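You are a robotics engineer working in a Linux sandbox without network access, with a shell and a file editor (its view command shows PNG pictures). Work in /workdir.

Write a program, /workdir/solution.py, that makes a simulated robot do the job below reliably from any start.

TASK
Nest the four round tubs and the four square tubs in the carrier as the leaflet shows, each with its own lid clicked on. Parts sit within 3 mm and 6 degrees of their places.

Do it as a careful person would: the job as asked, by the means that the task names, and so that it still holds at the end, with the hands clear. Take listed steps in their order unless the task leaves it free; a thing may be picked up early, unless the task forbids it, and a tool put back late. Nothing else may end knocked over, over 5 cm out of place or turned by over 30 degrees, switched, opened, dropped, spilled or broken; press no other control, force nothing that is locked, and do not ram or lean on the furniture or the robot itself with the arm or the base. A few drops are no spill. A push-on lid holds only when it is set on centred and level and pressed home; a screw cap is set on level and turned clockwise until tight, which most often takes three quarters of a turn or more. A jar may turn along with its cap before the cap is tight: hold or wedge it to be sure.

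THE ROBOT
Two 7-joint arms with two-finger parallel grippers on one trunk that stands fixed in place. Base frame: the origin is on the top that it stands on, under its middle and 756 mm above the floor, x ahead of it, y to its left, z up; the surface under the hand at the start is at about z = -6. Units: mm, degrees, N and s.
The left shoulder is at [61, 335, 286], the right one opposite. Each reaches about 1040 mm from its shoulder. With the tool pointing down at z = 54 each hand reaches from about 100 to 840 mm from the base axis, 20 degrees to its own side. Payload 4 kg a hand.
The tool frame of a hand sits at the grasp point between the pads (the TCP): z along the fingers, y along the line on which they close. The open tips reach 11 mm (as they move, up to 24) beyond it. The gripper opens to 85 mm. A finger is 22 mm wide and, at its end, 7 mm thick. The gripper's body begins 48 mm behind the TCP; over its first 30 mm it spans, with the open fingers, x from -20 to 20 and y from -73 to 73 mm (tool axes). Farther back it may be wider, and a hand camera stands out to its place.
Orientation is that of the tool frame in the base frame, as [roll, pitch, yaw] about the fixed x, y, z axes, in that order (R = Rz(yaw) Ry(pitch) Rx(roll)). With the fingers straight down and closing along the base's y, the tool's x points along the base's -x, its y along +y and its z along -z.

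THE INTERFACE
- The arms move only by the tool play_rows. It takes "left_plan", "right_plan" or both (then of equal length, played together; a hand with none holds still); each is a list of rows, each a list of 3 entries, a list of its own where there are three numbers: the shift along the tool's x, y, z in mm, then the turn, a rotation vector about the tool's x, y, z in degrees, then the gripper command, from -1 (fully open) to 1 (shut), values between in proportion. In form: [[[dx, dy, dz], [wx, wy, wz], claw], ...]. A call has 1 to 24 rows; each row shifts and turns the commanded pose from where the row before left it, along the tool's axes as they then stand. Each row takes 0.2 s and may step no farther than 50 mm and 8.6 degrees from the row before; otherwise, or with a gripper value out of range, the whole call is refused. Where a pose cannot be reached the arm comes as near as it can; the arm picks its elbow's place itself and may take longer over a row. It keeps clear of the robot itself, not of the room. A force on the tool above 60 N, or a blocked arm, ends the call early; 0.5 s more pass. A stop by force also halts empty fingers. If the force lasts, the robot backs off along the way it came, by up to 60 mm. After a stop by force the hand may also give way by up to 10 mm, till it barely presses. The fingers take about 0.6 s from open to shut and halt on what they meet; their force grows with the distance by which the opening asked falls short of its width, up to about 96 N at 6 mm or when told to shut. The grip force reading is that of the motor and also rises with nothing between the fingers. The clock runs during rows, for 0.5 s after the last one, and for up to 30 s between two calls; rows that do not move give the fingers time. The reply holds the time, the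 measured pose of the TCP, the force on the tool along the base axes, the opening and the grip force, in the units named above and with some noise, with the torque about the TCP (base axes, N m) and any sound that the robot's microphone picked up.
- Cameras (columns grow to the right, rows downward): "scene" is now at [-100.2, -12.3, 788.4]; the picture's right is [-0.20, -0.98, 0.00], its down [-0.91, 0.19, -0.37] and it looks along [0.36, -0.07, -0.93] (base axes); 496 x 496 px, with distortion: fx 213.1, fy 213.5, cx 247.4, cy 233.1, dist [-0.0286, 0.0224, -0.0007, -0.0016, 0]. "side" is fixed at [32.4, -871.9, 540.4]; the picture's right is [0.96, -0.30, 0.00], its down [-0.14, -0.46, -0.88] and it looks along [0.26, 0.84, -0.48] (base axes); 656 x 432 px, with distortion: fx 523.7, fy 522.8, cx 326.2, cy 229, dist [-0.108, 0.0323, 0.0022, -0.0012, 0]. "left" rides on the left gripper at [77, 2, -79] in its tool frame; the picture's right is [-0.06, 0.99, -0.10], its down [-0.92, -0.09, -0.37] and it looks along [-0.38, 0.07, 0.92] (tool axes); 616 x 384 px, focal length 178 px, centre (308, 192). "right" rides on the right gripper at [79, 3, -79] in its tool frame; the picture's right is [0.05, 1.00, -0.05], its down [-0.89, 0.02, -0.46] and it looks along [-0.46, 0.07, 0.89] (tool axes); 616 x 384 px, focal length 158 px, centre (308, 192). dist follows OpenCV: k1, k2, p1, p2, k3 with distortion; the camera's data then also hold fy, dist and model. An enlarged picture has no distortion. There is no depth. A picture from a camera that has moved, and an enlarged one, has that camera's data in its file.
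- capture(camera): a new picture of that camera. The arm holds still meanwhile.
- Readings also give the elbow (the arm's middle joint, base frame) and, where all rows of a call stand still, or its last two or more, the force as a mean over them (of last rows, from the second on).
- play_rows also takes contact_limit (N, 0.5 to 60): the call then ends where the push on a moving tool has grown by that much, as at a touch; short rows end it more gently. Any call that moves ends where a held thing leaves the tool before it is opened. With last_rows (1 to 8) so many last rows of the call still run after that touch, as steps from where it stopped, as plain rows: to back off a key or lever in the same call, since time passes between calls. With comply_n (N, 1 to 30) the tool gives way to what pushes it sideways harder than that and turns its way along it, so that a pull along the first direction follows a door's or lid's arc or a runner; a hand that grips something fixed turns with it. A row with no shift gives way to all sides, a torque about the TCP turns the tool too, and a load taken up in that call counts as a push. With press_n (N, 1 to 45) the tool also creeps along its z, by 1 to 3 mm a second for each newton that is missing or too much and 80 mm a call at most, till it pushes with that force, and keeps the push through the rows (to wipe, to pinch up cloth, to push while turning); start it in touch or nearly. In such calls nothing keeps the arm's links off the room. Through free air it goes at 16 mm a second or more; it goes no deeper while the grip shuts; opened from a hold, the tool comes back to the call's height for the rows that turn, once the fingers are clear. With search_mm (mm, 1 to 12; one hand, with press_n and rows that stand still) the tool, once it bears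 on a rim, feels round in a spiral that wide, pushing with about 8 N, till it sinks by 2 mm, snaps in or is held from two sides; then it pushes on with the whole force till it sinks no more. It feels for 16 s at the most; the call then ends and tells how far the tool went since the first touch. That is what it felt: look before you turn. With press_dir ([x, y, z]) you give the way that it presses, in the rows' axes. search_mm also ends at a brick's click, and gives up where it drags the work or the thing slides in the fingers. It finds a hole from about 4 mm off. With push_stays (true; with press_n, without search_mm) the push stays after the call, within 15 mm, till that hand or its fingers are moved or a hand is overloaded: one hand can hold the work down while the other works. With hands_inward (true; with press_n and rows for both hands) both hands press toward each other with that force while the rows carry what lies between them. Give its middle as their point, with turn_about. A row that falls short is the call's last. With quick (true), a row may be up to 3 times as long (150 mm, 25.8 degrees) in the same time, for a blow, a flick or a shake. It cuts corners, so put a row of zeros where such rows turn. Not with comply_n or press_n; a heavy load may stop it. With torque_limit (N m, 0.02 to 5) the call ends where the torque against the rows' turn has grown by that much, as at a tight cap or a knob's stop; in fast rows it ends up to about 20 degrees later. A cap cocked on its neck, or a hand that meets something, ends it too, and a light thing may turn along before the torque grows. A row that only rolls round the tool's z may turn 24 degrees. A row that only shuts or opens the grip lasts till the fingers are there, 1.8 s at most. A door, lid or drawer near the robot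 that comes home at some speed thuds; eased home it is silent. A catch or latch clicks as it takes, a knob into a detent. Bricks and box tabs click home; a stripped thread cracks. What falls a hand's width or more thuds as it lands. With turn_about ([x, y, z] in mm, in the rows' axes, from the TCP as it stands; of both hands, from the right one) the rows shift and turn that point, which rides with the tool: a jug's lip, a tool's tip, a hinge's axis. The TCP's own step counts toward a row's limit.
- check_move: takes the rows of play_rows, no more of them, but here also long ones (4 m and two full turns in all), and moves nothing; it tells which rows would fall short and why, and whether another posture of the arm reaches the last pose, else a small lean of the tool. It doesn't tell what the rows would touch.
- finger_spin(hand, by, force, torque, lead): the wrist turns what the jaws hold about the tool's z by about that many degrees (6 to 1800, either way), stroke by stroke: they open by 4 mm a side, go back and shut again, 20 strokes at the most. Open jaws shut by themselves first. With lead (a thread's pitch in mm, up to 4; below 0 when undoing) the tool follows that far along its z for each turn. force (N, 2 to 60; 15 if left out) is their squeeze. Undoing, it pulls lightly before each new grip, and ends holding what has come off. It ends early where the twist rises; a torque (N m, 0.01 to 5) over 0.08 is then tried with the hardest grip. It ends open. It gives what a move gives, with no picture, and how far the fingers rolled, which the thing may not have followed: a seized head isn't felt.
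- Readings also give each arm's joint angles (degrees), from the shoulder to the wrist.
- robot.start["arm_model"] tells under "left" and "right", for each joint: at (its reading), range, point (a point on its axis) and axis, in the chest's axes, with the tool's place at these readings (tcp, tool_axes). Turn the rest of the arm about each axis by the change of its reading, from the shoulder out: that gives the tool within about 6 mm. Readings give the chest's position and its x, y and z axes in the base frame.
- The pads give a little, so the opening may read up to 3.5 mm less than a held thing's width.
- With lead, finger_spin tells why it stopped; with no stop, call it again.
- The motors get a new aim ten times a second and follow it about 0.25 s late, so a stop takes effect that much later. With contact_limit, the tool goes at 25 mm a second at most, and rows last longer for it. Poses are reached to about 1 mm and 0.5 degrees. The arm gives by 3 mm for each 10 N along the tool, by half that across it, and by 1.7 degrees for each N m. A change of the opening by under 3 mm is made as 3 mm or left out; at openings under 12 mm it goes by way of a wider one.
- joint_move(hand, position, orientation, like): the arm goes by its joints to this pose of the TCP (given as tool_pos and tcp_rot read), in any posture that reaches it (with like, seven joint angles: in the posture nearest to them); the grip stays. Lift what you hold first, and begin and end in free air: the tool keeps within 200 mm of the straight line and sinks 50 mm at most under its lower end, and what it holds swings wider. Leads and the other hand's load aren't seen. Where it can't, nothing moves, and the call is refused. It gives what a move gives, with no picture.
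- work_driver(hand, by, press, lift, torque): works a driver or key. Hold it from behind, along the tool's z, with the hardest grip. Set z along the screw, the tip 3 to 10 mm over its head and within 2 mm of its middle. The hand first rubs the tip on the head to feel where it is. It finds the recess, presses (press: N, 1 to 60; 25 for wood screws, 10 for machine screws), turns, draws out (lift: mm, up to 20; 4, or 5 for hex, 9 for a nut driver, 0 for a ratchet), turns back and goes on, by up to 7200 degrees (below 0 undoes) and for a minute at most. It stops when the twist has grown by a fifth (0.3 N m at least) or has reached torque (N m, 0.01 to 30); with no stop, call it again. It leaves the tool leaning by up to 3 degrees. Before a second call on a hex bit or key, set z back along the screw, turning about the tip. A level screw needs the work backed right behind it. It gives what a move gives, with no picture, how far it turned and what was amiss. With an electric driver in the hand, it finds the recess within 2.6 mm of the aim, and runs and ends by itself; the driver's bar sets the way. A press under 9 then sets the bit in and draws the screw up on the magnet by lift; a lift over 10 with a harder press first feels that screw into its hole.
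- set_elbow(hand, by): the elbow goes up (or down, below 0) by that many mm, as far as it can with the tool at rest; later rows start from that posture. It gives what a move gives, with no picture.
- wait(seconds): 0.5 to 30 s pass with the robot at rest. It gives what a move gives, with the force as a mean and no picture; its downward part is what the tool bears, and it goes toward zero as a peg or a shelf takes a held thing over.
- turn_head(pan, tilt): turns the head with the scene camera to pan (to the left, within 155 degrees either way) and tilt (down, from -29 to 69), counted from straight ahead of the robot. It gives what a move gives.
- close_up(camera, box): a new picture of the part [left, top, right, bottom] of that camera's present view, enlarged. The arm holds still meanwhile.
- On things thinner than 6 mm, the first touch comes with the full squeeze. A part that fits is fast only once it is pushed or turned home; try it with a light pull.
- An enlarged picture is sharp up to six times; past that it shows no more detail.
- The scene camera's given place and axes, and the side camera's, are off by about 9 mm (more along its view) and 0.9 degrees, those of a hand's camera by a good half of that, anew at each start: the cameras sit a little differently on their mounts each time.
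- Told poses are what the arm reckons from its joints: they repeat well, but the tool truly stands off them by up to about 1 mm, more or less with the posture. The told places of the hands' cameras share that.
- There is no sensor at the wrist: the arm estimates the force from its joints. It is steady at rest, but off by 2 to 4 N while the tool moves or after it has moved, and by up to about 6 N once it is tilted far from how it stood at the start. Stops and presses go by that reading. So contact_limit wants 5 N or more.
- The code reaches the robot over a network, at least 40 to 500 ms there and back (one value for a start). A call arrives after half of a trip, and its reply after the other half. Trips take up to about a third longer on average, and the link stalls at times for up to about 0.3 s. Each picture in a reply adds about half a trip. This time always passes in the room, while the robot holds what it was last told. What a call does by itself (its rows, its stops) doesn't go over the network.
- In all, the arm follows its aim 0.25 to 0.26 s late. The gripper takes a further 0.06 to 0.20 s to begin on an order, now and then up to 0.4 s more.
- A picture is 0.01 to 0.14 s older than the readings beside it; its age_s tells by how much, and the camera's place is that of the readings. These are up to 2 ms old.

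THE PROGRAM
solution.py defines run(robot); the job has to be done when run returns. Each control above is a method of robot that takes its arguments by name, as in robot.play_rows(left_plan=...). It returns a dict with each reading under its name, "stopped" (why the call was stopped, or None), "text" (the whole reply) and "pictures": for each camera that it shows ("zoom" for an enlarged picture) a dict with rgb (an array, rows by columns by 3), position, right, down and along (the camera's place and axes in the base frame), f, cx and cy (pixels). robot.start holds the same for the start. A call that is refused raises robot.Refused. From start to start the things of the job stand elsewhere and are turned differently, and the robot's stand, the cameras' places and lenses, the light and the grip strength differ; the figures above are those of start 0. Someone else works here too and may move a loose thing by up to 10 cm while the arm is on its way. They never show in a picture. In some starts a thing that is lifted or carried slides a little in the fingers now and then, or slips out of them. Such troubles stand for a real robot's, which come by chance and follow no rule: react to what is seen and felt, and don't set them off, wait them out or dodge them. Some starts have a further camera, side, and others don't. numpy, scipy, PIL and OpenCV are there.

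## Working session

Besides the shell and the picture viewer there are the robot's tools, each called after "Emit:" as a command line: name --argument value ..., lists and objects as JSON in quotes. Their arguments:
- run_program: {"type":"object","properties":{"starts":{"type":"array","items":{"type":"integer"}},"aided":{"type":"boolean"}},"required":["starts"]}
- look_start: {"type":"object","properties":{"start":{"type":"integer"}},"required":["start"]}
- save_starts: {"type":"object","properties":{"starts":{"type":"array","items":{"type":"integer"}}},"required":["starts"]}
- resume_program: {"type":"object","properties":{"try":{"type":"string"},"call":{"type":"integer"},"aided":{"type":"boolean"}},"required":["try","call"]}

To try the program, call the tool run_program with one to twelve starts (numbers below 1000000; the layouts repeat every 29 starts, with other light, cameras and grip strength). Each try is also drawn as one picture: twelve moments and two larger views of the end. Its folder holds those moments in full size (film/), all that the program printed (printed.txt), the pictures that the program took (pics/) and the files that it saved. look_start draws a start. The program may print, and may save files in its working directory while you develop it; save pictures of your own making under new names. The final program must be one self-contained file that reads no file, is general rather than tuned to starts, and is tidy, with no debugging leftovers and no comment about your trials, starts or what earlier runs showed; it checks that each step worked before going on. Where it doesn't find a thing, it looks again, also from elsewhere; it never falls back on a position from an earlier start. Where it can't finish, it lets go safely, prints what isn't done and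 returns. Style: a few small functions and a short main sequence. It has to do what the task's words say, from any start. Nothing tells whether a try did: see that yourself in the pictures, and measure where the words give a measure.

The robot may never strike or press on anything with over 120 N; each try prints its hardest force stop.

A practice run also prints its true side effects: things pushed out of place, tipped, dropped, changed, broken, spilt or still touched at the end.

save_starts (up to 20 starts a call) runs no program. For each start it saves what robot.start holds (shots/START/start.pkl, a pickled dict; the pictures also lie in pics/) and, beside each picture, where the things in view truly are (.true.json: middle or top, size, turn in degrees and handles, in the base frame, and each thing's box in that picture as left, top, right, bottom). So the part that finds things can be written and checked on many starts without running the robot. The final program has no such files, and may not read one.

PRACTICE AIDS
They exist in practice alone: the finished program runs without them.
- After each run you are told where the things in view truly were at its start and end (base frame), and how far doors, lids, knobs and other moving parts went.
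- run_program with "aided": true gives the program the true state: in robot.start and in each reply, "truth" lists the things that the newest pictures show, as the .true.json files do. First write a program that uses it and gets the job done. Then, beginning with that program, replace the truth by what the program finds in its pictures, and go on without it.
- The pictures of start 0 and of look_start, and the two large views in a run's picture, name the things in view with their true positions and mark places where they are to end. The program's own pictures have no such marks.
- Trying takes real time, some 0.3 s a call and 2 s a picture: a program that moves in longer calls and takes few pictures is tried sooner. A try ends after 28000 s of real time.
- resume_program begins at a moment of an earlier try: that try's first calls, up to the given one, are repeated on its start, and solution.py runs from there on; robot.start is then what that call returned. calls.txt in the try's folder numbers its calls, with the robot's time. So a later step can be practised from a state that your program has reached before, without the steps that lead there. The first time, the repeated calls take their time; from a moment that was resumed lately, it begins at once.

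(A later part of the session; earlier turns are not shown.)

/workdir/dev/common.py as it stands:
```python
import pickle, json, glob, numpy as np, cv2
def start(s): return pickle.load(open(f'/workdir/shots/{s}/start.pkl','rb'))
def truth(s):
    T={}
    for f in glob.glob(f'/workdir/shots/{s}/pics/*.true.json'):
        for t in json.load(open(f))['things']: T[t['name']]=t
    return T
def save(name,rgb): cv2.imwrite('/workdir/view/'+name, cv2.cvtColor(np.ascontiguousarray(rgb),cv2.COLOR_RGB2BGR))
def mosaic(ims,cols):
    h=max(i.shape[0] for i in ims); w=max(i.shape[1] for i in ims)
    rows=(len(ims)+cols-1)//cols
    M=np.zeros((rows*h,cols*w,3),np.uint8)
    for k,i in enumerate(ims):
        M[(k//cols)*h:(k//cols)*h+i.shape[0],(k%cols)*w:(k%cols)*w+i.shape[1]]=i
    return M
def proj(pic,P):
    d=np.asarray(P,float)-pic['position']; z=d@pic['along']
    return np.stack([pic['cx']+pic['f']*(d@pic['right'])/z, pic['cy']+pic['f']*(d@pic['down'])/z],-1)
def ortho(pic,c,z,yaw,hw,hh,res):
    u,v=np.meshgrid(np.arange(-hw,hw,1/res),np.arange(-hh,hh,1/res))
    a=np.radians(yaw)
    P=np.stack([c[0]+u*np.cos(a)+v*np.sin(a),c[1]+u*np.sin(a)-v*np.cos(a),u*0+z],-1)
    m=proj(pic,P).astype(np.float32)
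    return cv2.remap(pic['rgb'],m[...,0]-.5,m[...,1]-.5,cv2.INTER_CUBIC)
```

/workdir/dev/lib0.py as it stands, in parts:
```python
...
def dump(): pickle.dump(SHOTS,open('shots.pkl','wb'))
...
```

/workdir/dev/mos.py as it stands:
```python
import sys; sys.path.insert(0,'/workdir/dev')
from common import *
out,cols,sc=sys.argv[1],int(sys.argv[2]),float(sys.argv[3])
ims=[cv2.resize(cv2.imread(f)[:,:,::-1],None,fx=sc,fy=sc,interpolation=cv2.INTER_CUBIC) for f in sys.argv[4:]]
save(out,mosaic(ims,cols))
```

Emit:
run_program --starts '[9]' --aided true

```text
start 9: the program ran to its end; ended at 362 s after 232 calls; force stops 0; side effects: none; picture: runs/008_start9/film.png
truly, at the start (base frame, mm): tub carrier middle [276.0, 31.0, 2.0], turned -116.0 degrees; tiny round tub middle [325.0, 432.0, 24.0], turned 21.0 degrees; small round tub middle [215.0, 258.0, 34.0], turned 97.0 degrees; medium round tub middle [336.0, 240.0, 43.0], turned 166.0 degrees; large round tub middle [422.0, 275.0, 52.0], turned -174.0 degrees; tiny square tub middle [196.0, 406.0, 24.0], turned 95.0 degrees; small square tub middle [235.0, -200.0, 34.0], turned 27.0 degrees; medium square tub middle [351.0, -170.0, 43.0], turned 98.0 degrees; large square tub middle [454.0, -142.0, 52.0], turned -68.0 degrees; tiny round lid middle [389.0, -356.0, 22.0], turned -50.0 degrees; small round lid middle [210.0, 337.0, 22.0], turned 63.0 degrees; medium round lid middle [365.0, -281.0, 22.0], turned 11.0 degrees; large round lid middle [479.0, -281.0, 22.0], turned -23.0 degrees; tiny square lid middle [283.0, -363.0, 22.0], turned -3.0 degrees; small square lid middle [270.0, -284.0, 22.0], turned 106.0 degrees; medium square lid middle [306.0, 354.0, 22.0], turned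 -90.0 degrees
truly, at the end (base frame, mm): tub carrier middle [276.0, 31.0, 2.0], turned -116.0 degrees; tiny round tub middle [301.0, 78.0, 17.0], turned 22.0 degrees; small round tub middle [299.0, 76.0, 23.0], turned 97.0 degrees; medium round tub middle [303.0, 80.0, 30.0], turned 167.0 degrees; large round tub middle [302.0, 81.0, 36.0], turned -172.0 degrees; tiny square tub middle [196.0, 406.0, 24.0], turned 95.0 degrees; small square tub middle [235.0, -200.0, 34.0], turned 27.0 degrees; medium square tub middle [351.0, -170.0, 43.0], turned 98.0 degrees; large square tub middle [454.0, -142.0, 52.0], turned -68.0 degrees; tiny round lid middle [301.0, 78.0, 33.0], turned -50.0 degrees; small round lid middle [210.0, 337.0, 22.0], turned 63.0 degrees; medium round lid middle [303.0, 80.0, 65.0], turned 11.0 degrees; large round lid middle [302.0, 81.0, 81.0], turned -23.0 degrees; tiny square lid middle [283.0, -363.0, 22.0], turned -3.0 degrees; small square lid middle [270.0, -284.0, 22.0], turned 106.0 degrees; medium square lid middle [306.0, 354.0, 22.0], turned -90.0 degrees
81.4 123.2] [([302.0, 81.0, 97.0], -23.0, 0, [86.0, 107.0])]
above 114.4 339.5 [301.1  81.6 117. ] [180.0, -0.3, -179.7] F [ 0.   0.  -0.9] T [0.12, 0.17, 0.15] w 15.1 44.1 []
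[([302.0, 81.0, 90.0], -22.0, 0, [80.0, 101.0])]
STOP stopped in row 8 (right hand): the force on the tool changed by as much as was asked; the commanded pose now lies on the row's line, as far along as the tool got
set 342.0 [301.1  80.6 107.7] [180.0, -0.3, -179.7] F [-0.4  0.3 -1.6] T [0.06, 0.12, 0.07] w 15.1 43.9 ['heard: snap', "stopped in row 8 (right hand): the force on the tool changed by as much as was asked; the commanded pose now lies on the row's line, as far along as the tool got"]
[([302.0, 80.0, 81.0], -22.0, 0, [70.0, 92.0])]
[([302.0, 80.0, 81.0], -23.0, 0, [70.0, 91.0])]
STOP stopped in row 6 (right hand): the force on the tool changed by as much as was asked; the commanded pose now lies on the row's line, as far along as the tool got
touch 348.4 [301.5  81.  115.5] [179.9, 0.2, 179.8] F [-0.9  0.1  0.2] T [0.06, -0.18, 0.12] w 0.0 65.3 ["stopped in row 6 (right hand): the force on the tool changed by as much as was asked; the commanded pose now lies on the row's line, as far along as the tool got"]
press 349.5 [301.5  80.7 115.5] [179.8, 0.2, 179.8] F [-1.   1.7  1.9] T [0.08, -0.15, 0.11] w 0.0 62.8 []
[([302.0, 80.0, 81.0], -23.0, 0, [70.0, 91.0])]
press 350.6 [301.6  80.9 115.4] [179.9, 0.2, 179.8] F [-1.4 -0.3  6. ] T [0.03, -0.1, 0.15] w 0.0 65.6 []
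[([302.0, 80.0, 81.0], -23.0, 0, [70.0, 91.0])]
press 351.6 [301.6  80.9 115.4] [179.8, 0.2, 179.8] F [-1.7  0.6  7.5] T [0.06, -0.11, 0.17] w 0.0 65.4 []
[([302.0, 80.0, 81.0], -23.0, 0, [70.0, 91.0])]
press 352.7 [301.6  81.1 115.3] [179.9, 0.2, 179.8] F [-2.1 -1.8 11.8] T [0.01, -0.07, 0.16] w 0.0 65.3 []
[([302.0, 80.0, 81.0], -23.0, 0, [70.0, 91.0])]
press 353.8 [301.7  81.1 115.3] [179.8, 0.2, 179.8] F [-2.3 -1.  13.5] T [0.01, -0.07, 0.16] w 0.0 65.7 []
[([302.0, 80.0, 81.0], -23.0, 0, [70.0, 91.0])]
press 354.8 [301.7  81.3 115.3] [179.8, 0.3, 179.8] F [-2.7 -1.9 17.3] T [-0.01, -0.04, 0.17] w 0.0 66.0 []
[([302.0, 80.0, 81.0], -23.0, 0, [70.0, 91.0])]
press 355.9 [301.7  81.4 115.3] [179.7, 0.4, 179.8] F [-1.7 -2.1 19.1] T [-0.01, -0.08, 0.16] w 0.0 65.7 []
[([302.0, 81.0, 81.0], -23.0, 0, [70.0, 91.0])]
press 357.0 [301.4  81.8 115.4] [179.7, 0.4, 179.8] F [-2.2 -3.2 23.2] T [-0.04, -0.06, 0.17] w 0.0 65.7 []
[([302.0, 81.0, 81.0], -23.0, 0, [70.0, 91.0])]
[([302.0, 81.0, 81.0], -23.0, 0, [70.0, 91.0])]
```

```bash
cd /workdir; cat $(ls -d runs/* | tail -1)/printed.txt | grep -v '^STOP' | sed 's/the force on the tool changed.*got/CONTACT/; s/T \[[^]]*\]//' | cut -c1-200 | head -110
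```

```text
cal 5.3 [301.  -12.5 144.4] [-179.9, -0.2, 120.1] F [ 0.1 -1.9 -2.9]  w 85.3 0.0 []
cal 9.4 [326.7  30.5 183.9] [-179.9, 0.3, 179.8] F [-1.2 -4.2 -1.9]  w 85.3 0.2 []
cal 13.6 [300.2  74.6 144.1] [179.9, 0.1, -120.0] F [ 2.2 -2.3 -1.9]  w 85.3 0.0 []
cal 17.7 [251.2  74.7 184.2] [179.7, -0.1, -59.8] F [ 2.3 -4.  -1.1]  w 85.3 0.0 []
cal 32.3 [251.2 -12.3 143.5] [-179.7, 0.4, 59.8] F [ 0.6  0.1 -0.1]  w 85.3 0.1 []
cal 36.4 [301.7 -12.3 183.7] [179.7, 0.2, 120.0] F [0.5 0.  0. ]  w 85.3 0.2 []
cal 40.5 [325.3  31.6 144.1] [-179.9, -0.2, -179.8] F [0.6 0.8 0.2]  w 85.3 0.1 []
cal 44.6 [301.4  74.2 183.8] [179.9, 0.1, -120.3] F [ 0.  -1.1 -1.7]  w 85.3 0.1 []
large round tub [([422.0, 275.0, 152.0], -173.0, 0, [112.0, 193.0])]
[370.1  80.8 130.3] [([370.0, 80.0, 83.0], -173.0, 0, [42.0, 124.0])]
[301.1  80.2 128.1] [([301.0, 80.0, 81.0], -173.0, 0, [40.0, 122.0])]
set 82.7 54.0 76.4 [299.8  79.7  83.2] [-179.9, 0.0, 180.0] F [ 0.9 -2.7 -0.2]  w 55.6 0.2 ["stopped in row 10 (left hand): CONTACT"]
[([300.0, 80.0, 37.0], -173.0, 0, [-4.0, 78.0])]
[([301.0, 80.0, 36.0], -173.0, 0, [-4.0, 77.0])]
medium round tub [([336.0, 239.0, 159.0], 166.0, 0, [128.0, 191.0])]
[370.7  79.9 156.5] [([371.0, 80.0, 116.0], 166.0, 0, [85.0, 148.0])]
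[300.7  80.5 155.8] [([300.0, 80.0, 116.0], 166.0, 1, [84.0, 147.0])]
set 69.7 56.5 103.8 [300.5  80.   68.6] [179.8, -0.1, 180.0] F [-1.3 -2.7  3.5]  w 39.5 0.1 []
[([301.0, 80.0, 30.0], 167.0, 0, [-1.0, 61.0])]
[([301.0, 80.0, 30.0], 167.0, 0, [-1.0, 61.0])]
small round tub [([216.0, 258.0, 164.0], 97.0, 0, [142.0, 186.0])]
[369.8  80.2 143.2] [([370.0, 80.0, 106.0], 97.0, 0, [84.0, 128.0])]
[300.6  80.6 140.6] [([301.0, 80.0, 104.0], 97.0, 1, [81.0, 126.0])]
set 58.3 57.6 140.0 [299.9  80.   60.1] [179.9, -0.1, -180.0] F [ 0.3 -0.7  2.6]  w 23.9 0.1 ["stopped in row 17 (right hand): CONTACT"]
[([300.0, 79.0, 23.0], 97.0, 0, [1.0, 45.0])]
[([300.0, 80.0, 23.0], 97.0, 0, [2.0, 45.0])]
tiny round tub [([324.0, 432.0, 174.0], 21.0, 0, [161.0, 186.0])]
[368.9  80.5 129.9] [([368.0, 80.0, 103.0], 21.0, 0, [90.0, 116.0])]
[300.3  80.7 128.2] [([300.0, 81.0, 101.0], 21.0, 0, [88.0, 114.0])]
set 41.9 49.7 175.0 [300.2  79.9  49.8] [180.0, -0.1, 179.8] F [ 1.9 -3.2  0.5]  w 7.5 0.0 []
[([300.0, 80.0, 23.0], 21.0, 0, [10.0, 35.0])]
[([300.0, 81.0, 17.0], 22.0, 0, [4.0, 29.0])]
tiny round lid 193.3 [ 389.  -356.5   49. ] [-179.9, -0.1, 179.7] F [0.6 0.1 0.5]  w 15.1 43.9 []
{'name': 'tiny round tub', 'centre': [300.0, 81.0, 17.0], 'size': [39.0, 39.0, 25.0], 'yaw': 22.0, 'tilt': 0, 'foot_top_z': [4.0, 29.0]}
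[300.5  81.  123.5] [([302.0, 81.0, 96.0], -50.0, 0, [86.0, 107.0])]
above 66.4 209.0 [299.4  81.7  69.1] [179.8, 0.1, 180.0] F [ 0.  -0.5 -0.8]  w 15.1 43.5 []
[([300.0, 81.0, 42.0], -50.0, 0, [31.0, 52.0])]
set 211.4 [300.7  81.7  61.4] [-179.8, 0.1, 180.0] F [ 0.8 -0.9  1.5]  w 15.1 43.7 ["stopped in row 8 (right hand): CONTACT"]
[([302.0, 81.0, 34.0], -50.0, 0, [24.0, 45.0])]
[([302.0, 81.0, 34.0], -50.0, 0, [24.0, 45.0])]
touch 217.6 [300.4  81.8  68.7] [-179.8, 0.2, 180.0] F [ 0.3 -1.   1.7]  w 0.0 65.8 ["stopped in row 6 (right hand): CONTACT"]
press 218.6 [300.6  81.5  68.4] [-179.9, 0.2, 180.0] F [ 0.1 -0.4  3.9]  w 0.0 65.5 []
[([302.0, 82.0, 34.0], -50.0, 0, [23.0, 44.0])]
press 219.7 [300.7  81.8  68.1] [-179.9, 0.2, 180.0] F [-0.1 -1.3  6.3]  w 0.0 65.7 []
[([302.0, 82.0, 34.0], -50.0, 0, [23.0, 44.0])]
press 220.8 [300.5  81.7  67. ] [-179.9, 0.3, 179.9] F [ 0.3 -0.9  6.9]  w 0.0 65.6 ['heard: snap']
[([302.0, 82.0, 33.0], -50.0, 0, [22.0, 43.0])]
press 221.9 [300.9  82.1  66.7] [-180.0, 0.3, -180.0] F [-0.4 -1.2 10.5]  w 0.0 65.6 []
[([302.0, 82.0, 32.0], -50.0, 0, [22.0, 43.0])]
press 222.9 [300.7  82.4  66.6] [180.0, 0.4, 179.9] F [ 0.  -1.5 12.4]  w 0.0 65.7 []
[([302.0, 83.0, 32.0], -50.0, 0, [22.0, 43.0])]
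press 224.0 [300.8  82.8  66.5] [180.0, 0.4, 179.9] F [ 0.2 -1.3 14.7]  w 0.0 66.1 []
[([302.0, 83.0, 32.0], -50.0, 0, [22.0, 43.0])]
press 225.1 [301.3  83.   66.4] [179.9, 0.4, 179.9] F [-0.3 -1.6 17.9]  w 0.0 65.8 []
[([302.0, 83.0, 32.0], -50.0, 0, [21.0, 42.0])]
press 226.2 [301.5  83.4  66.3] [179.8, 0.5, 179.9] F [-0.4 -2.  19.9]  w 0.0 65.9 []
[([303.0, 84.0, 32.0], -50.0, 0, [21.0, 42.0])]
[([300.0, 80.0, 33.0], -50.0, 0, [23.0, 44.0])]
small round lid 240.0 [215.  330.1  98.1] [-179.9, -0.2, 179.9] F [ 0.2 -0.4 -1.2]  w 9.9 0.0 []
{'name': 'small round tub', 'centre': [299.0, 78.0, 23.0], 'size': [54.0, 54.0, 44.0], 'yaw': 97.0, 'tilt': 0, 'foot_top_z': [2.0, 45.0]}
[300.1  78.  122.7] [([210.0, 337.0, 22.0], 63.0, 0, [12.0, 33.0])]
above 82.4 253.3 [298.9  78.2  86.2] [-180.0, 0.1, -179.6] F [ 1.   0.3 -0.8]  w 9.9 0.0 []
[([210.0, 337.0, 22.0], 63.0, 0, [12.0, 33.0])]
set 255.9 [299.5  77.6  69.3] [179.6, 0.0, 179.9] F [ 0.1  0.1 -0.1]  w 9.9 0.1 []
[([210.0, 337.0, 22.0], 63.0, 0, [12.0, 33.0])]
[([210.0, 337.0, 22.0], 63.0, 0, [12.0, 33.0])]
touch 262.1 [299.3  77.6  69.9] [179.6, 0.0, 179.9] F [ 0.3 -0.6  0.5]  w 0.0 59.7 []
press 263.2 [299.3  77.7  69. ] [179.6, 0.0, 179.9] F [ 0.6 -0.5  0.5]  w 0.0 60.5 []
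[([210.0, 337.0, 22.0], 63.0, 0, [12.0, 33.0])]
press 264.3 [299.4  77.6  67.7] [179.6, 0.1, 179.9] F [ 0.9 -0.9  2.1]  w 0.0 64.9 []
[([210.0, 337.0, 22.0], 63.0, 0, [12.0, 33.0])]
press 265.3 [299.4  77.8  67.4] [179.6, 0.1, 179.9] F [ 0.7 -1.2  4.5]  w 0.0 65.5 []
[([210.0, 337.0, 22.0], 63.0, 0, [12.0, 33.0])]
press 266.4 [299.5  78.1  67. ] [179.6, 0.1, 179.9] F [ 0.4 -1.7  6.7]  w 0.0 66.0 []
[([210.0, 337.0, 22.0], 63.0, 0, [12.0, 33.0])]
press 267.4 [299.6  78.2  66.8] [179.5, 0.1, 179.9] F [ 0.2 -1.3  8.5]  w 0.0 66.0 []
[([210.0, 337.0, 22.0], 63.0, 0, [12.0, 33.0])]
press 268.5 [300.   78.6  66.6] [179.4, 0.2, 179.9] F [-0.1 -2.1 12.5]  w 0.0 65.6 []
[([210.0, 337.0, 22.0], 63.0, 0, [12.0, 33.0])]
press 269.6 [299.9  79.3  66.8] [179.4, 0.3, 179.9] F [ 0.6 -2.3 14.3]  w 0.0 66.0 []
[([210.0, 337.0, 22.0], 63.0, 0, [12.0, 33.0])]
press 270.6 [299.9  79.7  66.7] [179.6, 0.1, 179.9] F [ 0.7 -1.3 15.8]  w 0.0 65.8 []
[([210.0, 337.0, 22.0], 63.0, 0, [12.0, 33.0])]
[([210.0, 337.0, 22.0], 63.0, 0, [12.0, 33.0])]
medium round lid 284.6 [ 365.  -280.5   48.8] [-179.8, 0.0, -180.0] F [ 0.1  1.  -0.7]  w 15.1 44.2 []
{'name': 'medium round tub', 'centre': [301.0, 82.0, 30.0], 'size': [69.0, 69.0, 63.0], 'yaw': 166.0, 'tilt': 0, 'foot_top_z': [-1.0, 61.0]}
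[300.5  82.3 123. ] [([301.0, 82.0, 96.0], 11.0, 0, [86.0, 107.0])]
above 98.4 297.2 [301.1  82.9 101.1] [-179.8, 0.1, -179.6] F [ 0.6  0.1 -0.5]  w 15.1 44.1 []
[([302.0, 82.0, 74.0], 11.0, 0, [64.0, 85.0])]
set 299.7 [301.3  82.2  93. ] [-179.8, 0.1, 179.8] F [0.9 0.6 1.6]  w 15.1 43.7 ["stopped in row 8 (right hand): CONTACT"]
[([302.0, 82.0, 66.0], 11.0, 0, [56.0, 77.0])]
[([302.0, 82.0, 66.0], 11.0, 0, [56.0, 77.0])]
touch 305.4 [301.6  82.4 100.7] [179.9, 0.0, 179.8] F [0.1 0.4 2. ]  w 0.0 65.7 ["stopped in row 6 (right hand): CONTACT"]
press 306.4 [301.8  82.1 100.5] [179.8, 0.0, 179.8] F [-0.6  0.2  5.4]  w 0.0 65.3 []
[([302.0, 82.0, 66.0], 11.0, 0, [55.0, 76.0])]
press 307.5 [302.   82.5 100.4] [179.8, 0.0, 179.8] F [-0.6  0.1  6.9]  w 0.0 65.2 []
[([303.0, 82.0, 66.0], 11.0, 0, [55.0, 76.0])]
press 308.6 [301.3  81.9  99.4] [179.7, 0.1, 179.8] F [0.1 1.3 6.9]  w 0.0 65.5 ['heard: snap']
[([302.0, 82.0, 65.0], 11.0, 0, [54.0, 75.0])]
press 309.7 [301.6  82.1  99.3] [179.7, 0.1, 179.8] F [-0.8  0.3 10.8]  w 0.0 65.6 []
[([302.0, 82.0, 65.0], 11.0, 0, [54.0, 75.0])]
press 310.8 [301.8  82.3  99.3] [179.7, 0.1, 179.9] F [-1.   0.  12.8]  w 0.0 65.4 []
[([303.0, 82.0, 65.0], 11.0, 0, [54.0, 75.0])]
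press 311.9 [301.9  82.5  99.3] [179.7, 0.2, 179.8] F [-0.1 -0.6 16.5]  w 0.0 65.8 []
[([303.0, 82.0, 65.0], 11.0, 0, [54.0, 75.0])]
press 312.9 [301.9  82.8  99.3] [179.7, 0.2, 179.8] F [-0.4 -1.1 18.3]  w 0.0 65.4 []
[([303.0, 83.0, 65.0], 11.0, 0, [54.0, 75.0])]
press 314.1 [301.9  83.   99.2] [179.7, 0.2, 179.8] F [-0.7 -1.8 20.4]  w 0.0 65.5 []
[([303.0, 83.0, 65.0], 11.0, 0, [54.0, 75.0])]
[([302.0, 80.0, 65.0], 11.0, 0, [55.0, 75.0])]
```

```bash
cd /workdir
python3 dev/mos.py a.png 4 0.8 $(ls runs/008_start9/pics/*zoom*.png | sed -n '9,19p;23,27p')
```

```text
(no output)
```

View /workdir/view/a.png

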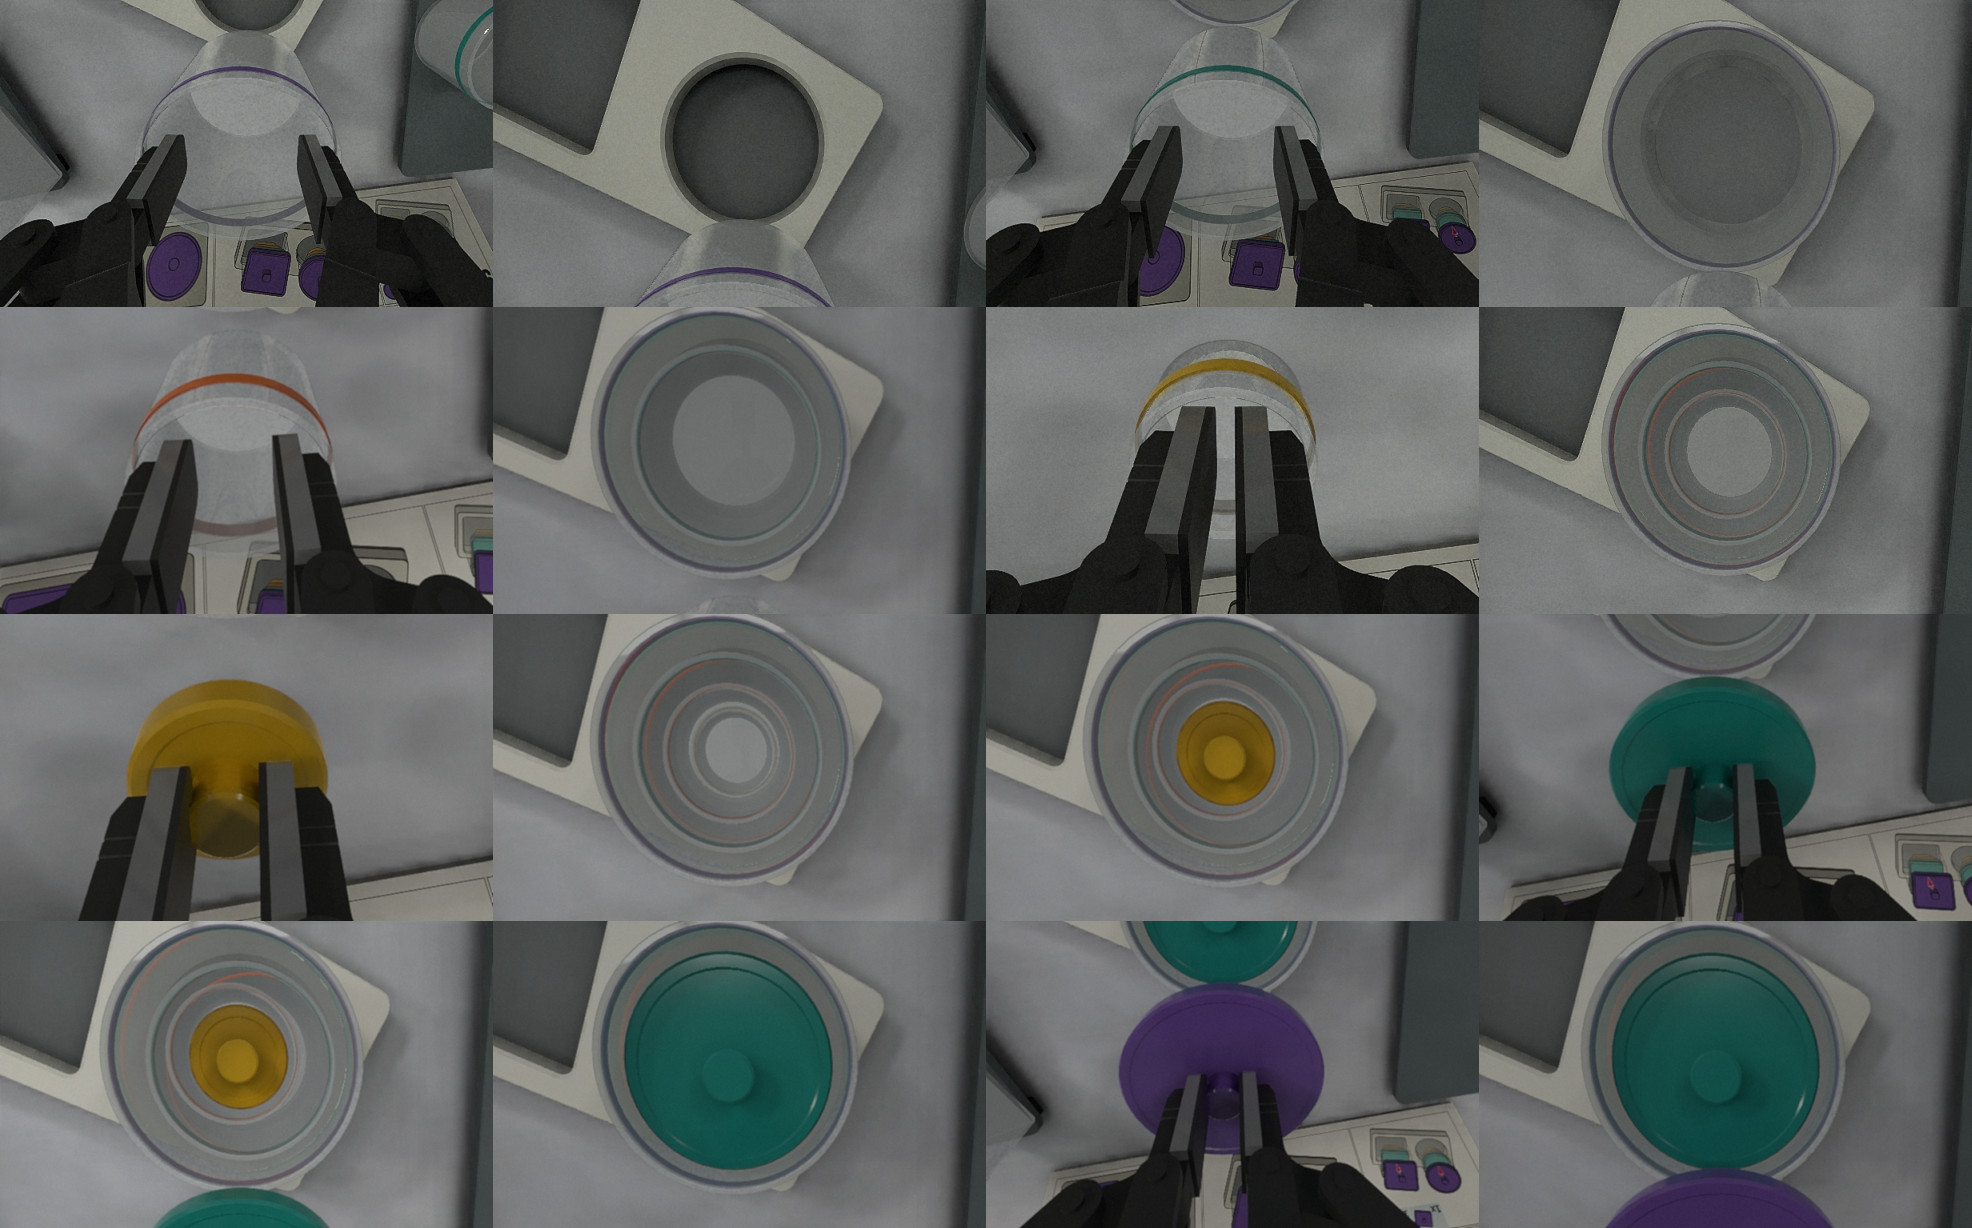

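```bash
cd /workdir; cat > /tmp/a.py <<'E'
import sys; sys.path.insert(0,'/workdir/dev')
from common import *
import collections
H=collections.defaultdict(list)
for s in range(29):
    d=start(s); T=truth(s)
    for cam in('scene','left','right'):
        p=d['pictures'][cam]; rgb=p['rgb'].astype(np.float32)
        ok=rgb.mean(2)>45
        g=np.median((rgb/ (rgb.mean(2,keepdims=True)+1e-3))[ok],0); wb=rgb/g
        med=np.median(wb.mean(2)[ok])
        for n,t in T.items():
            if 'lid' in n or 'carrier' in n:
                u,v=proj(p,np.array(t['centre'])+[0,0,12*('carrier' in n)]).astype(int)
                if 3<u<rgb.shape[1]-3 and 3<v<rgb.shape[0]-3:
                    w=wb[v-2:v+3,u-2:u+3].reshape(-1,3); c=np.median(w,0)
                    a=c[0]-(c[1]+c[2])/2; b=(c[1]-c[2])*.866
                    if np.hypot(a,b)/c.mean()>0.4 or ('carrier' in n and c.mean()>90): H[n.split()[0]].append((np.degrees(np.arctan2(b,a))%360,np.hypot(a,b)/c.mean(),np.hypot(a,b)/med,med))
    B=np.array([[60,330],[60,-330]])
    def lean(P,z):
        r=np.linalg.norm(B-P[:2],axis=1); out=[]
        for ri in r:
            for a in sorted(range(-40,41),key=abs):
                dd=np.hypot(ri+309.5*np.sin(np.radians(a)),z+309.5*np.cos(np.radians(a))-286)
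                if 255<dd<722: out.append(a);break
            else: out.append(99)
        return out
    c=T['tub carrier']; e=np.array([np.cos(np.radians(c['yaw'])),np.sin(np.radians(c['yaw'])),0])*c['size'][0]/4
    wl={'round':lean(np.array(c['centre'])-e,55),'square':lean(np.array(c['centre'])+e,55)}
    bad=[]
    for n,t in T.items():
        if 'carrier' in n: continue
        l=lean(np.array(t['centre']),t['foot_top_z'][1]+10); w=wl[n.split()[1]]
        if not any(l[i]==0 and w[i]==0 for i in(0,1)): bad.append((''.join(x[:2] for x in n.split()),l))
    if bad: print(s,wl,str(bad).replace("'",'').replace(' ',''))
for k,v in H.items(): print(k,len(v),np.percentile(np.array(v),[0,3,50,97,100],axis=0).T.round(2).tolist())
E
python3 /tmp/a.py
```

```text
0 {'round': [0, 0], 'square': [0, 0]} [(laroli,[-5,11])]
2 {'round': [13, 0], 'square': [0, 0]} [(smrotu,[15,-16]),(merotu,[0,-23]),(larotu,[0,-37]),(tiroli,[0,99]),(laroli,[0,99]),(smsqli,[4,-31])]
3 {'round': [0, 0], 'square': [0, 0]} [(smsqli,[-2,6])]
4 {'round': [3, 0], 'square': [7, 0]} [(tirotu,[0,99]),(smrotu,[11,-18]),(merotu,[0,-21]),(larotu,[0,-28]),(tisqtu,[0,1]),(smroli,[0,99]),(laroli,[0,99]),(tisqli,[0,99]),(mesqli,[0,99])]
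5 {'round': [8, 0], 'square': [4, 0]} [(smsqtu,[0,99]),(mesqtu,[0,99]),(lasqtu,[0,99]),(tiroli,[0,-27]),(tisqli,[8,-23]),(smsqli,[0,99]),(mesqli,[0,99])]
6 {'round': [0, -12], 'square': [15, 0]} [(smsqtu,[0,99]),(mesqtu,[0,-30]),(lasqtu,[8,-21]),(tisqli,[0,99]),(mesqli,[0,99])]
7 {'round': [0, 0], 'square': [4, 0]} [(tisqtu,[0,99]),(tisqli,[0,2]),(smsqli,[0,-36]),(mesqli,[0,99])]
8 {'round': [0, 0], 'square': [0, 0]} [(smsqli,[-11,10])]
9 {'round': [0, 0], 'square': [0, 0]} [(tisqtu,[18,-6]),(tisqli,[-2,4])]
10 {'round': [0, 3], 'square': [0, 0]} [(larotu,[-23,0]),(tiroli,[99,0]),(laroli,[-40,0]),(smsqli,[-14,16])]
12 {'round': [9, 0], 'square': [0, 0]} [(tirotu,[0,99]),(smrotu,[14,-17]),(merotu,[0,-24]),(larotu,[0,-33]),(smroli,[0,99]),(laroli,[0,99])]
13 {'round': [0, 0], 'square': [0, 0]} [(tirotu,[-15,16]),(tisqli,[7,-2]),(mesqli,[-5,4])]
15 {'round': [0, 0], 'square': [13, 0]} [(smrotu,[8,-20]),(tisqtu,[0,99]),(tisqli,[0,99])]
16 {'round': [0, 0], 'square': [0, 0]} [(tirotu,[7,-5]),(tisqli,[-13,3])]
17 {'round': [7, 0], 'square': [0, 0]} [(smroli,[0,-25]),(meroli,[0,-28]),(laroli,[0,-30])]
19 {'round': [0, 0], 'square': [0, 0]} [(tisqtu,[2,-7]),(laroli,[-4,8])]
20 {'round': [0, 0], 'square': [22, 0]} [(smrotu,[7,-28]),(mesqli,[0,99])]
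21 {'round': [0, 14], 'square': [0, 0]} [(tirotu,[99,0]),(tiroli,[2,0]),(smroli,[-12,14]),(laroli,[-30,0])]
22 {'round': [0, 0], 'square': [0, 0]} [(smrotu,[3,-13])]
23 {'round': [0, 0], 'square': [0, 0]} [(tisqtu,[-4,7]),(tisqli,[19,-6]),(mesqli,[3,-1])]
24 {'round': [0, 0], 'square': [0, 0]} [(smrotu,[-8,20]),(merotu,[-7,2]),(smsqtu,[15,-11])]
25 {'round': [0, 0], 'square': [0, 0]} [(tirotu,[-8,14])]
26 {'round': [0, 0], 'square': [0, 0]} [(smrotu,[-15,9]),(meroli,[-3,4])]
27 {'round': [0, 0], 'square': [0, 0]} [(smsqli,[4,-3])]
28 {'round': [11, 0], 'square': [0, -4]} [(tirotu,[0,99]),(smrotu,[6,-26]),(merotu,[0,-30]),(larotu,[0,-37]),(tiroli,[0,99]),(meroli,[0,99]),(laroli,[0,99])]
small 97 [[14.54, 16.29, 22.66, 32.12, 33.26], [0.53, 0.69, 1.18, 1.58, 1.7], [0.46, 0.53, 0.81, 1.02, 1.22], [88.7, 90.09, 112.01, 142.12, 142.9]]
medium 121 [[166.87, 168.81, 176.72, 190.9, 192.03], [0.45, 0.57, 0.83, 1.1, 1.19], [0.32, 0.34, 0.47, 0.65, 0.67], [80.61, 89.04, 111.57, 141.42, 142.9]]
large 59 [[259.58, 260.55, 266.09, 274.24, 276.43], [0.4, 0.43, 0.54, 0.64, 0.67], [0.25, 0.26, 0.34, 0.46, 0.47], [80.61, 94.58, 111.57, 140.72, 142.9]]
tub 77 [[20.6, 24.76, 41.52, 56.01, 289.05], [0.01, 0.03, 0.05, 0.09, 0.09], [0.01, 0.03, 0.08, 0.13, 0.15], [80.61, 88.86, 111.57, 141.79, 142.9]]
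tiny 107 [[36.85, 39.65, 45.19, 52.28, 54.11], [0.42, 0.51, 1.03, 1.35, 1.45], [0.26, 0.49, 0.81, 1.01, 1.06], [80.61, 89.26, 111.57, 141.9, 142.9]]
```

```bash
cd /workdir
cat > dev/geo.py <<'E'
import sys; sys.path.insert(0,'/workdir/dev')
from common import *
from scipy.spatial.transform import Rotation as Rot
from scipy.optimize import least_squares
from scipy.ndimage import gaussian_filter1d, map_coordinates
def fixed(pic,x):
    R=np.array([pic['right'],pic['down'],pic['along']]).T
    q=dict(pic); q['position']=pic['position']+R@x[:3]; R2=R@Rot.from_rotvec(x[3:6],degrees=True).as_matrix()
    q['right'],q['down'],q['along']=R2.T
    if len(x)>6: q['f']=pic['f']*(1+x[6]/100)
    return q
def rect(a,b,r,n):
    P=[];N=[]
    for t in np.linspace(-1,1,n):
        P+=[[a,t*(b-r)],[-a,t*(b-r)],[t*(a-r),b],[t*(a-r),-b]]; N+=[[1,0],[-1,0],[0,1],[0,-1]]
    return np.array(P),np.array(N,float)
def circ(a,n):
    t=np.arange(n)*2*np.pi/n; N=np.c_[np.cos(t),np.sin(t)]; return a*N,N
def place(P,N,x,y,z,yaw):
    c,s=np.cos(np.radians(yaw)),np.sin(np.radians(yaw)); R=np.array([[c,s,0],[-s,c,0]])
    return P@R+[x,y,z],N@R
def prof(pic,img,P,N,t):
    uv=proj(pic,P[:,None]+N[:,None]*t[None,:,None])
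    return map_coordinates(img,[uv[...,1]-.5,uv[...,0]-.5],order=1,cval=np.nan),uv
def calib(S,c0,z):
    x=np.r_[np.zeros(14),c0]
    def model(x): return place(*rect(x[17]/2,x[18]/2,12,25),x[14],x[15],z,x[16])
    def cam(p,x): return fixed(p,x[:7] if p['hand']=='left' else x[7:14])
    for reach in(12,6,3,1.5,1):
        obs=[]
        for p in S:
            rgb=cv2.GaussianBlur(p['rgb'].astype(float),(0,0),1); q=cam(p,x)
            img=rgb.mean(2) if reach<2 else (rgb[...,0]+rgb[...,1])/2-rgb[...,2]
            P,N=model(x); t=np.arange(-reach-2,reach+2,.05); v,uv=prof(q,img,P,N,t)
            g=-gaussian_filter1d(v,8 if reach<2 else 20,axis=1,order=1)[:,40:-40]; ok=np.isfinite(g).all(1); k=np.nan_to_num(g).argmax(1)+40
            T=np.cross([0,0,1],N); tt=proj(q,P+T*.1)-proj(q,P); n=np.c_[tt[:,1],-tt[:,0]]; n/=np.linalg.norm(n,axis=1)[:,None]
            obs.append((p,ok,uv[np.arange(len(k)),k],n))
        def res(x): return np.concatenate([((proj(cam(p,x),model(x)[0])-u)*n).sum(1)[ok] for p,ok,u,n in obs])
        r=least_squares(res,x,loss='cauchy',f_scale=reach/3); x=r.x
    print(np.median(abs(r.fun)),x.round(2).tolist())
    return x,cam
if __name__=='__main__':
    S=pickle.load(open('runs/008_start9/shots.pkl','rb'))
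    x,cam=calib(S[:8],[276,31,-116,220,110],14.)
    pickle.dump(x,open('/tmp/x9.pkl','wb'))
    import matplotlib; print('mpl')
E
python3 dev/geo.py
```

```text
0.2076378859506237 [3.35, -5.26, -4.21, -0.65, -0.43, -1.21, 1.72, 3.46, -1.61, 12.31, 0.35, 0.16, 0.24, 0.2, 275.89, 31.3, -116.03, 217.98, 108.83]Traceback (most recent call last):
  File "/workdir/dev/geo.py", line 46, in <module>
    import matplotlib; print('mpl')
    ^^^^^^^^^^^^^^^^^
ModuleNotFoundError: No module named 'matplotlib'
```

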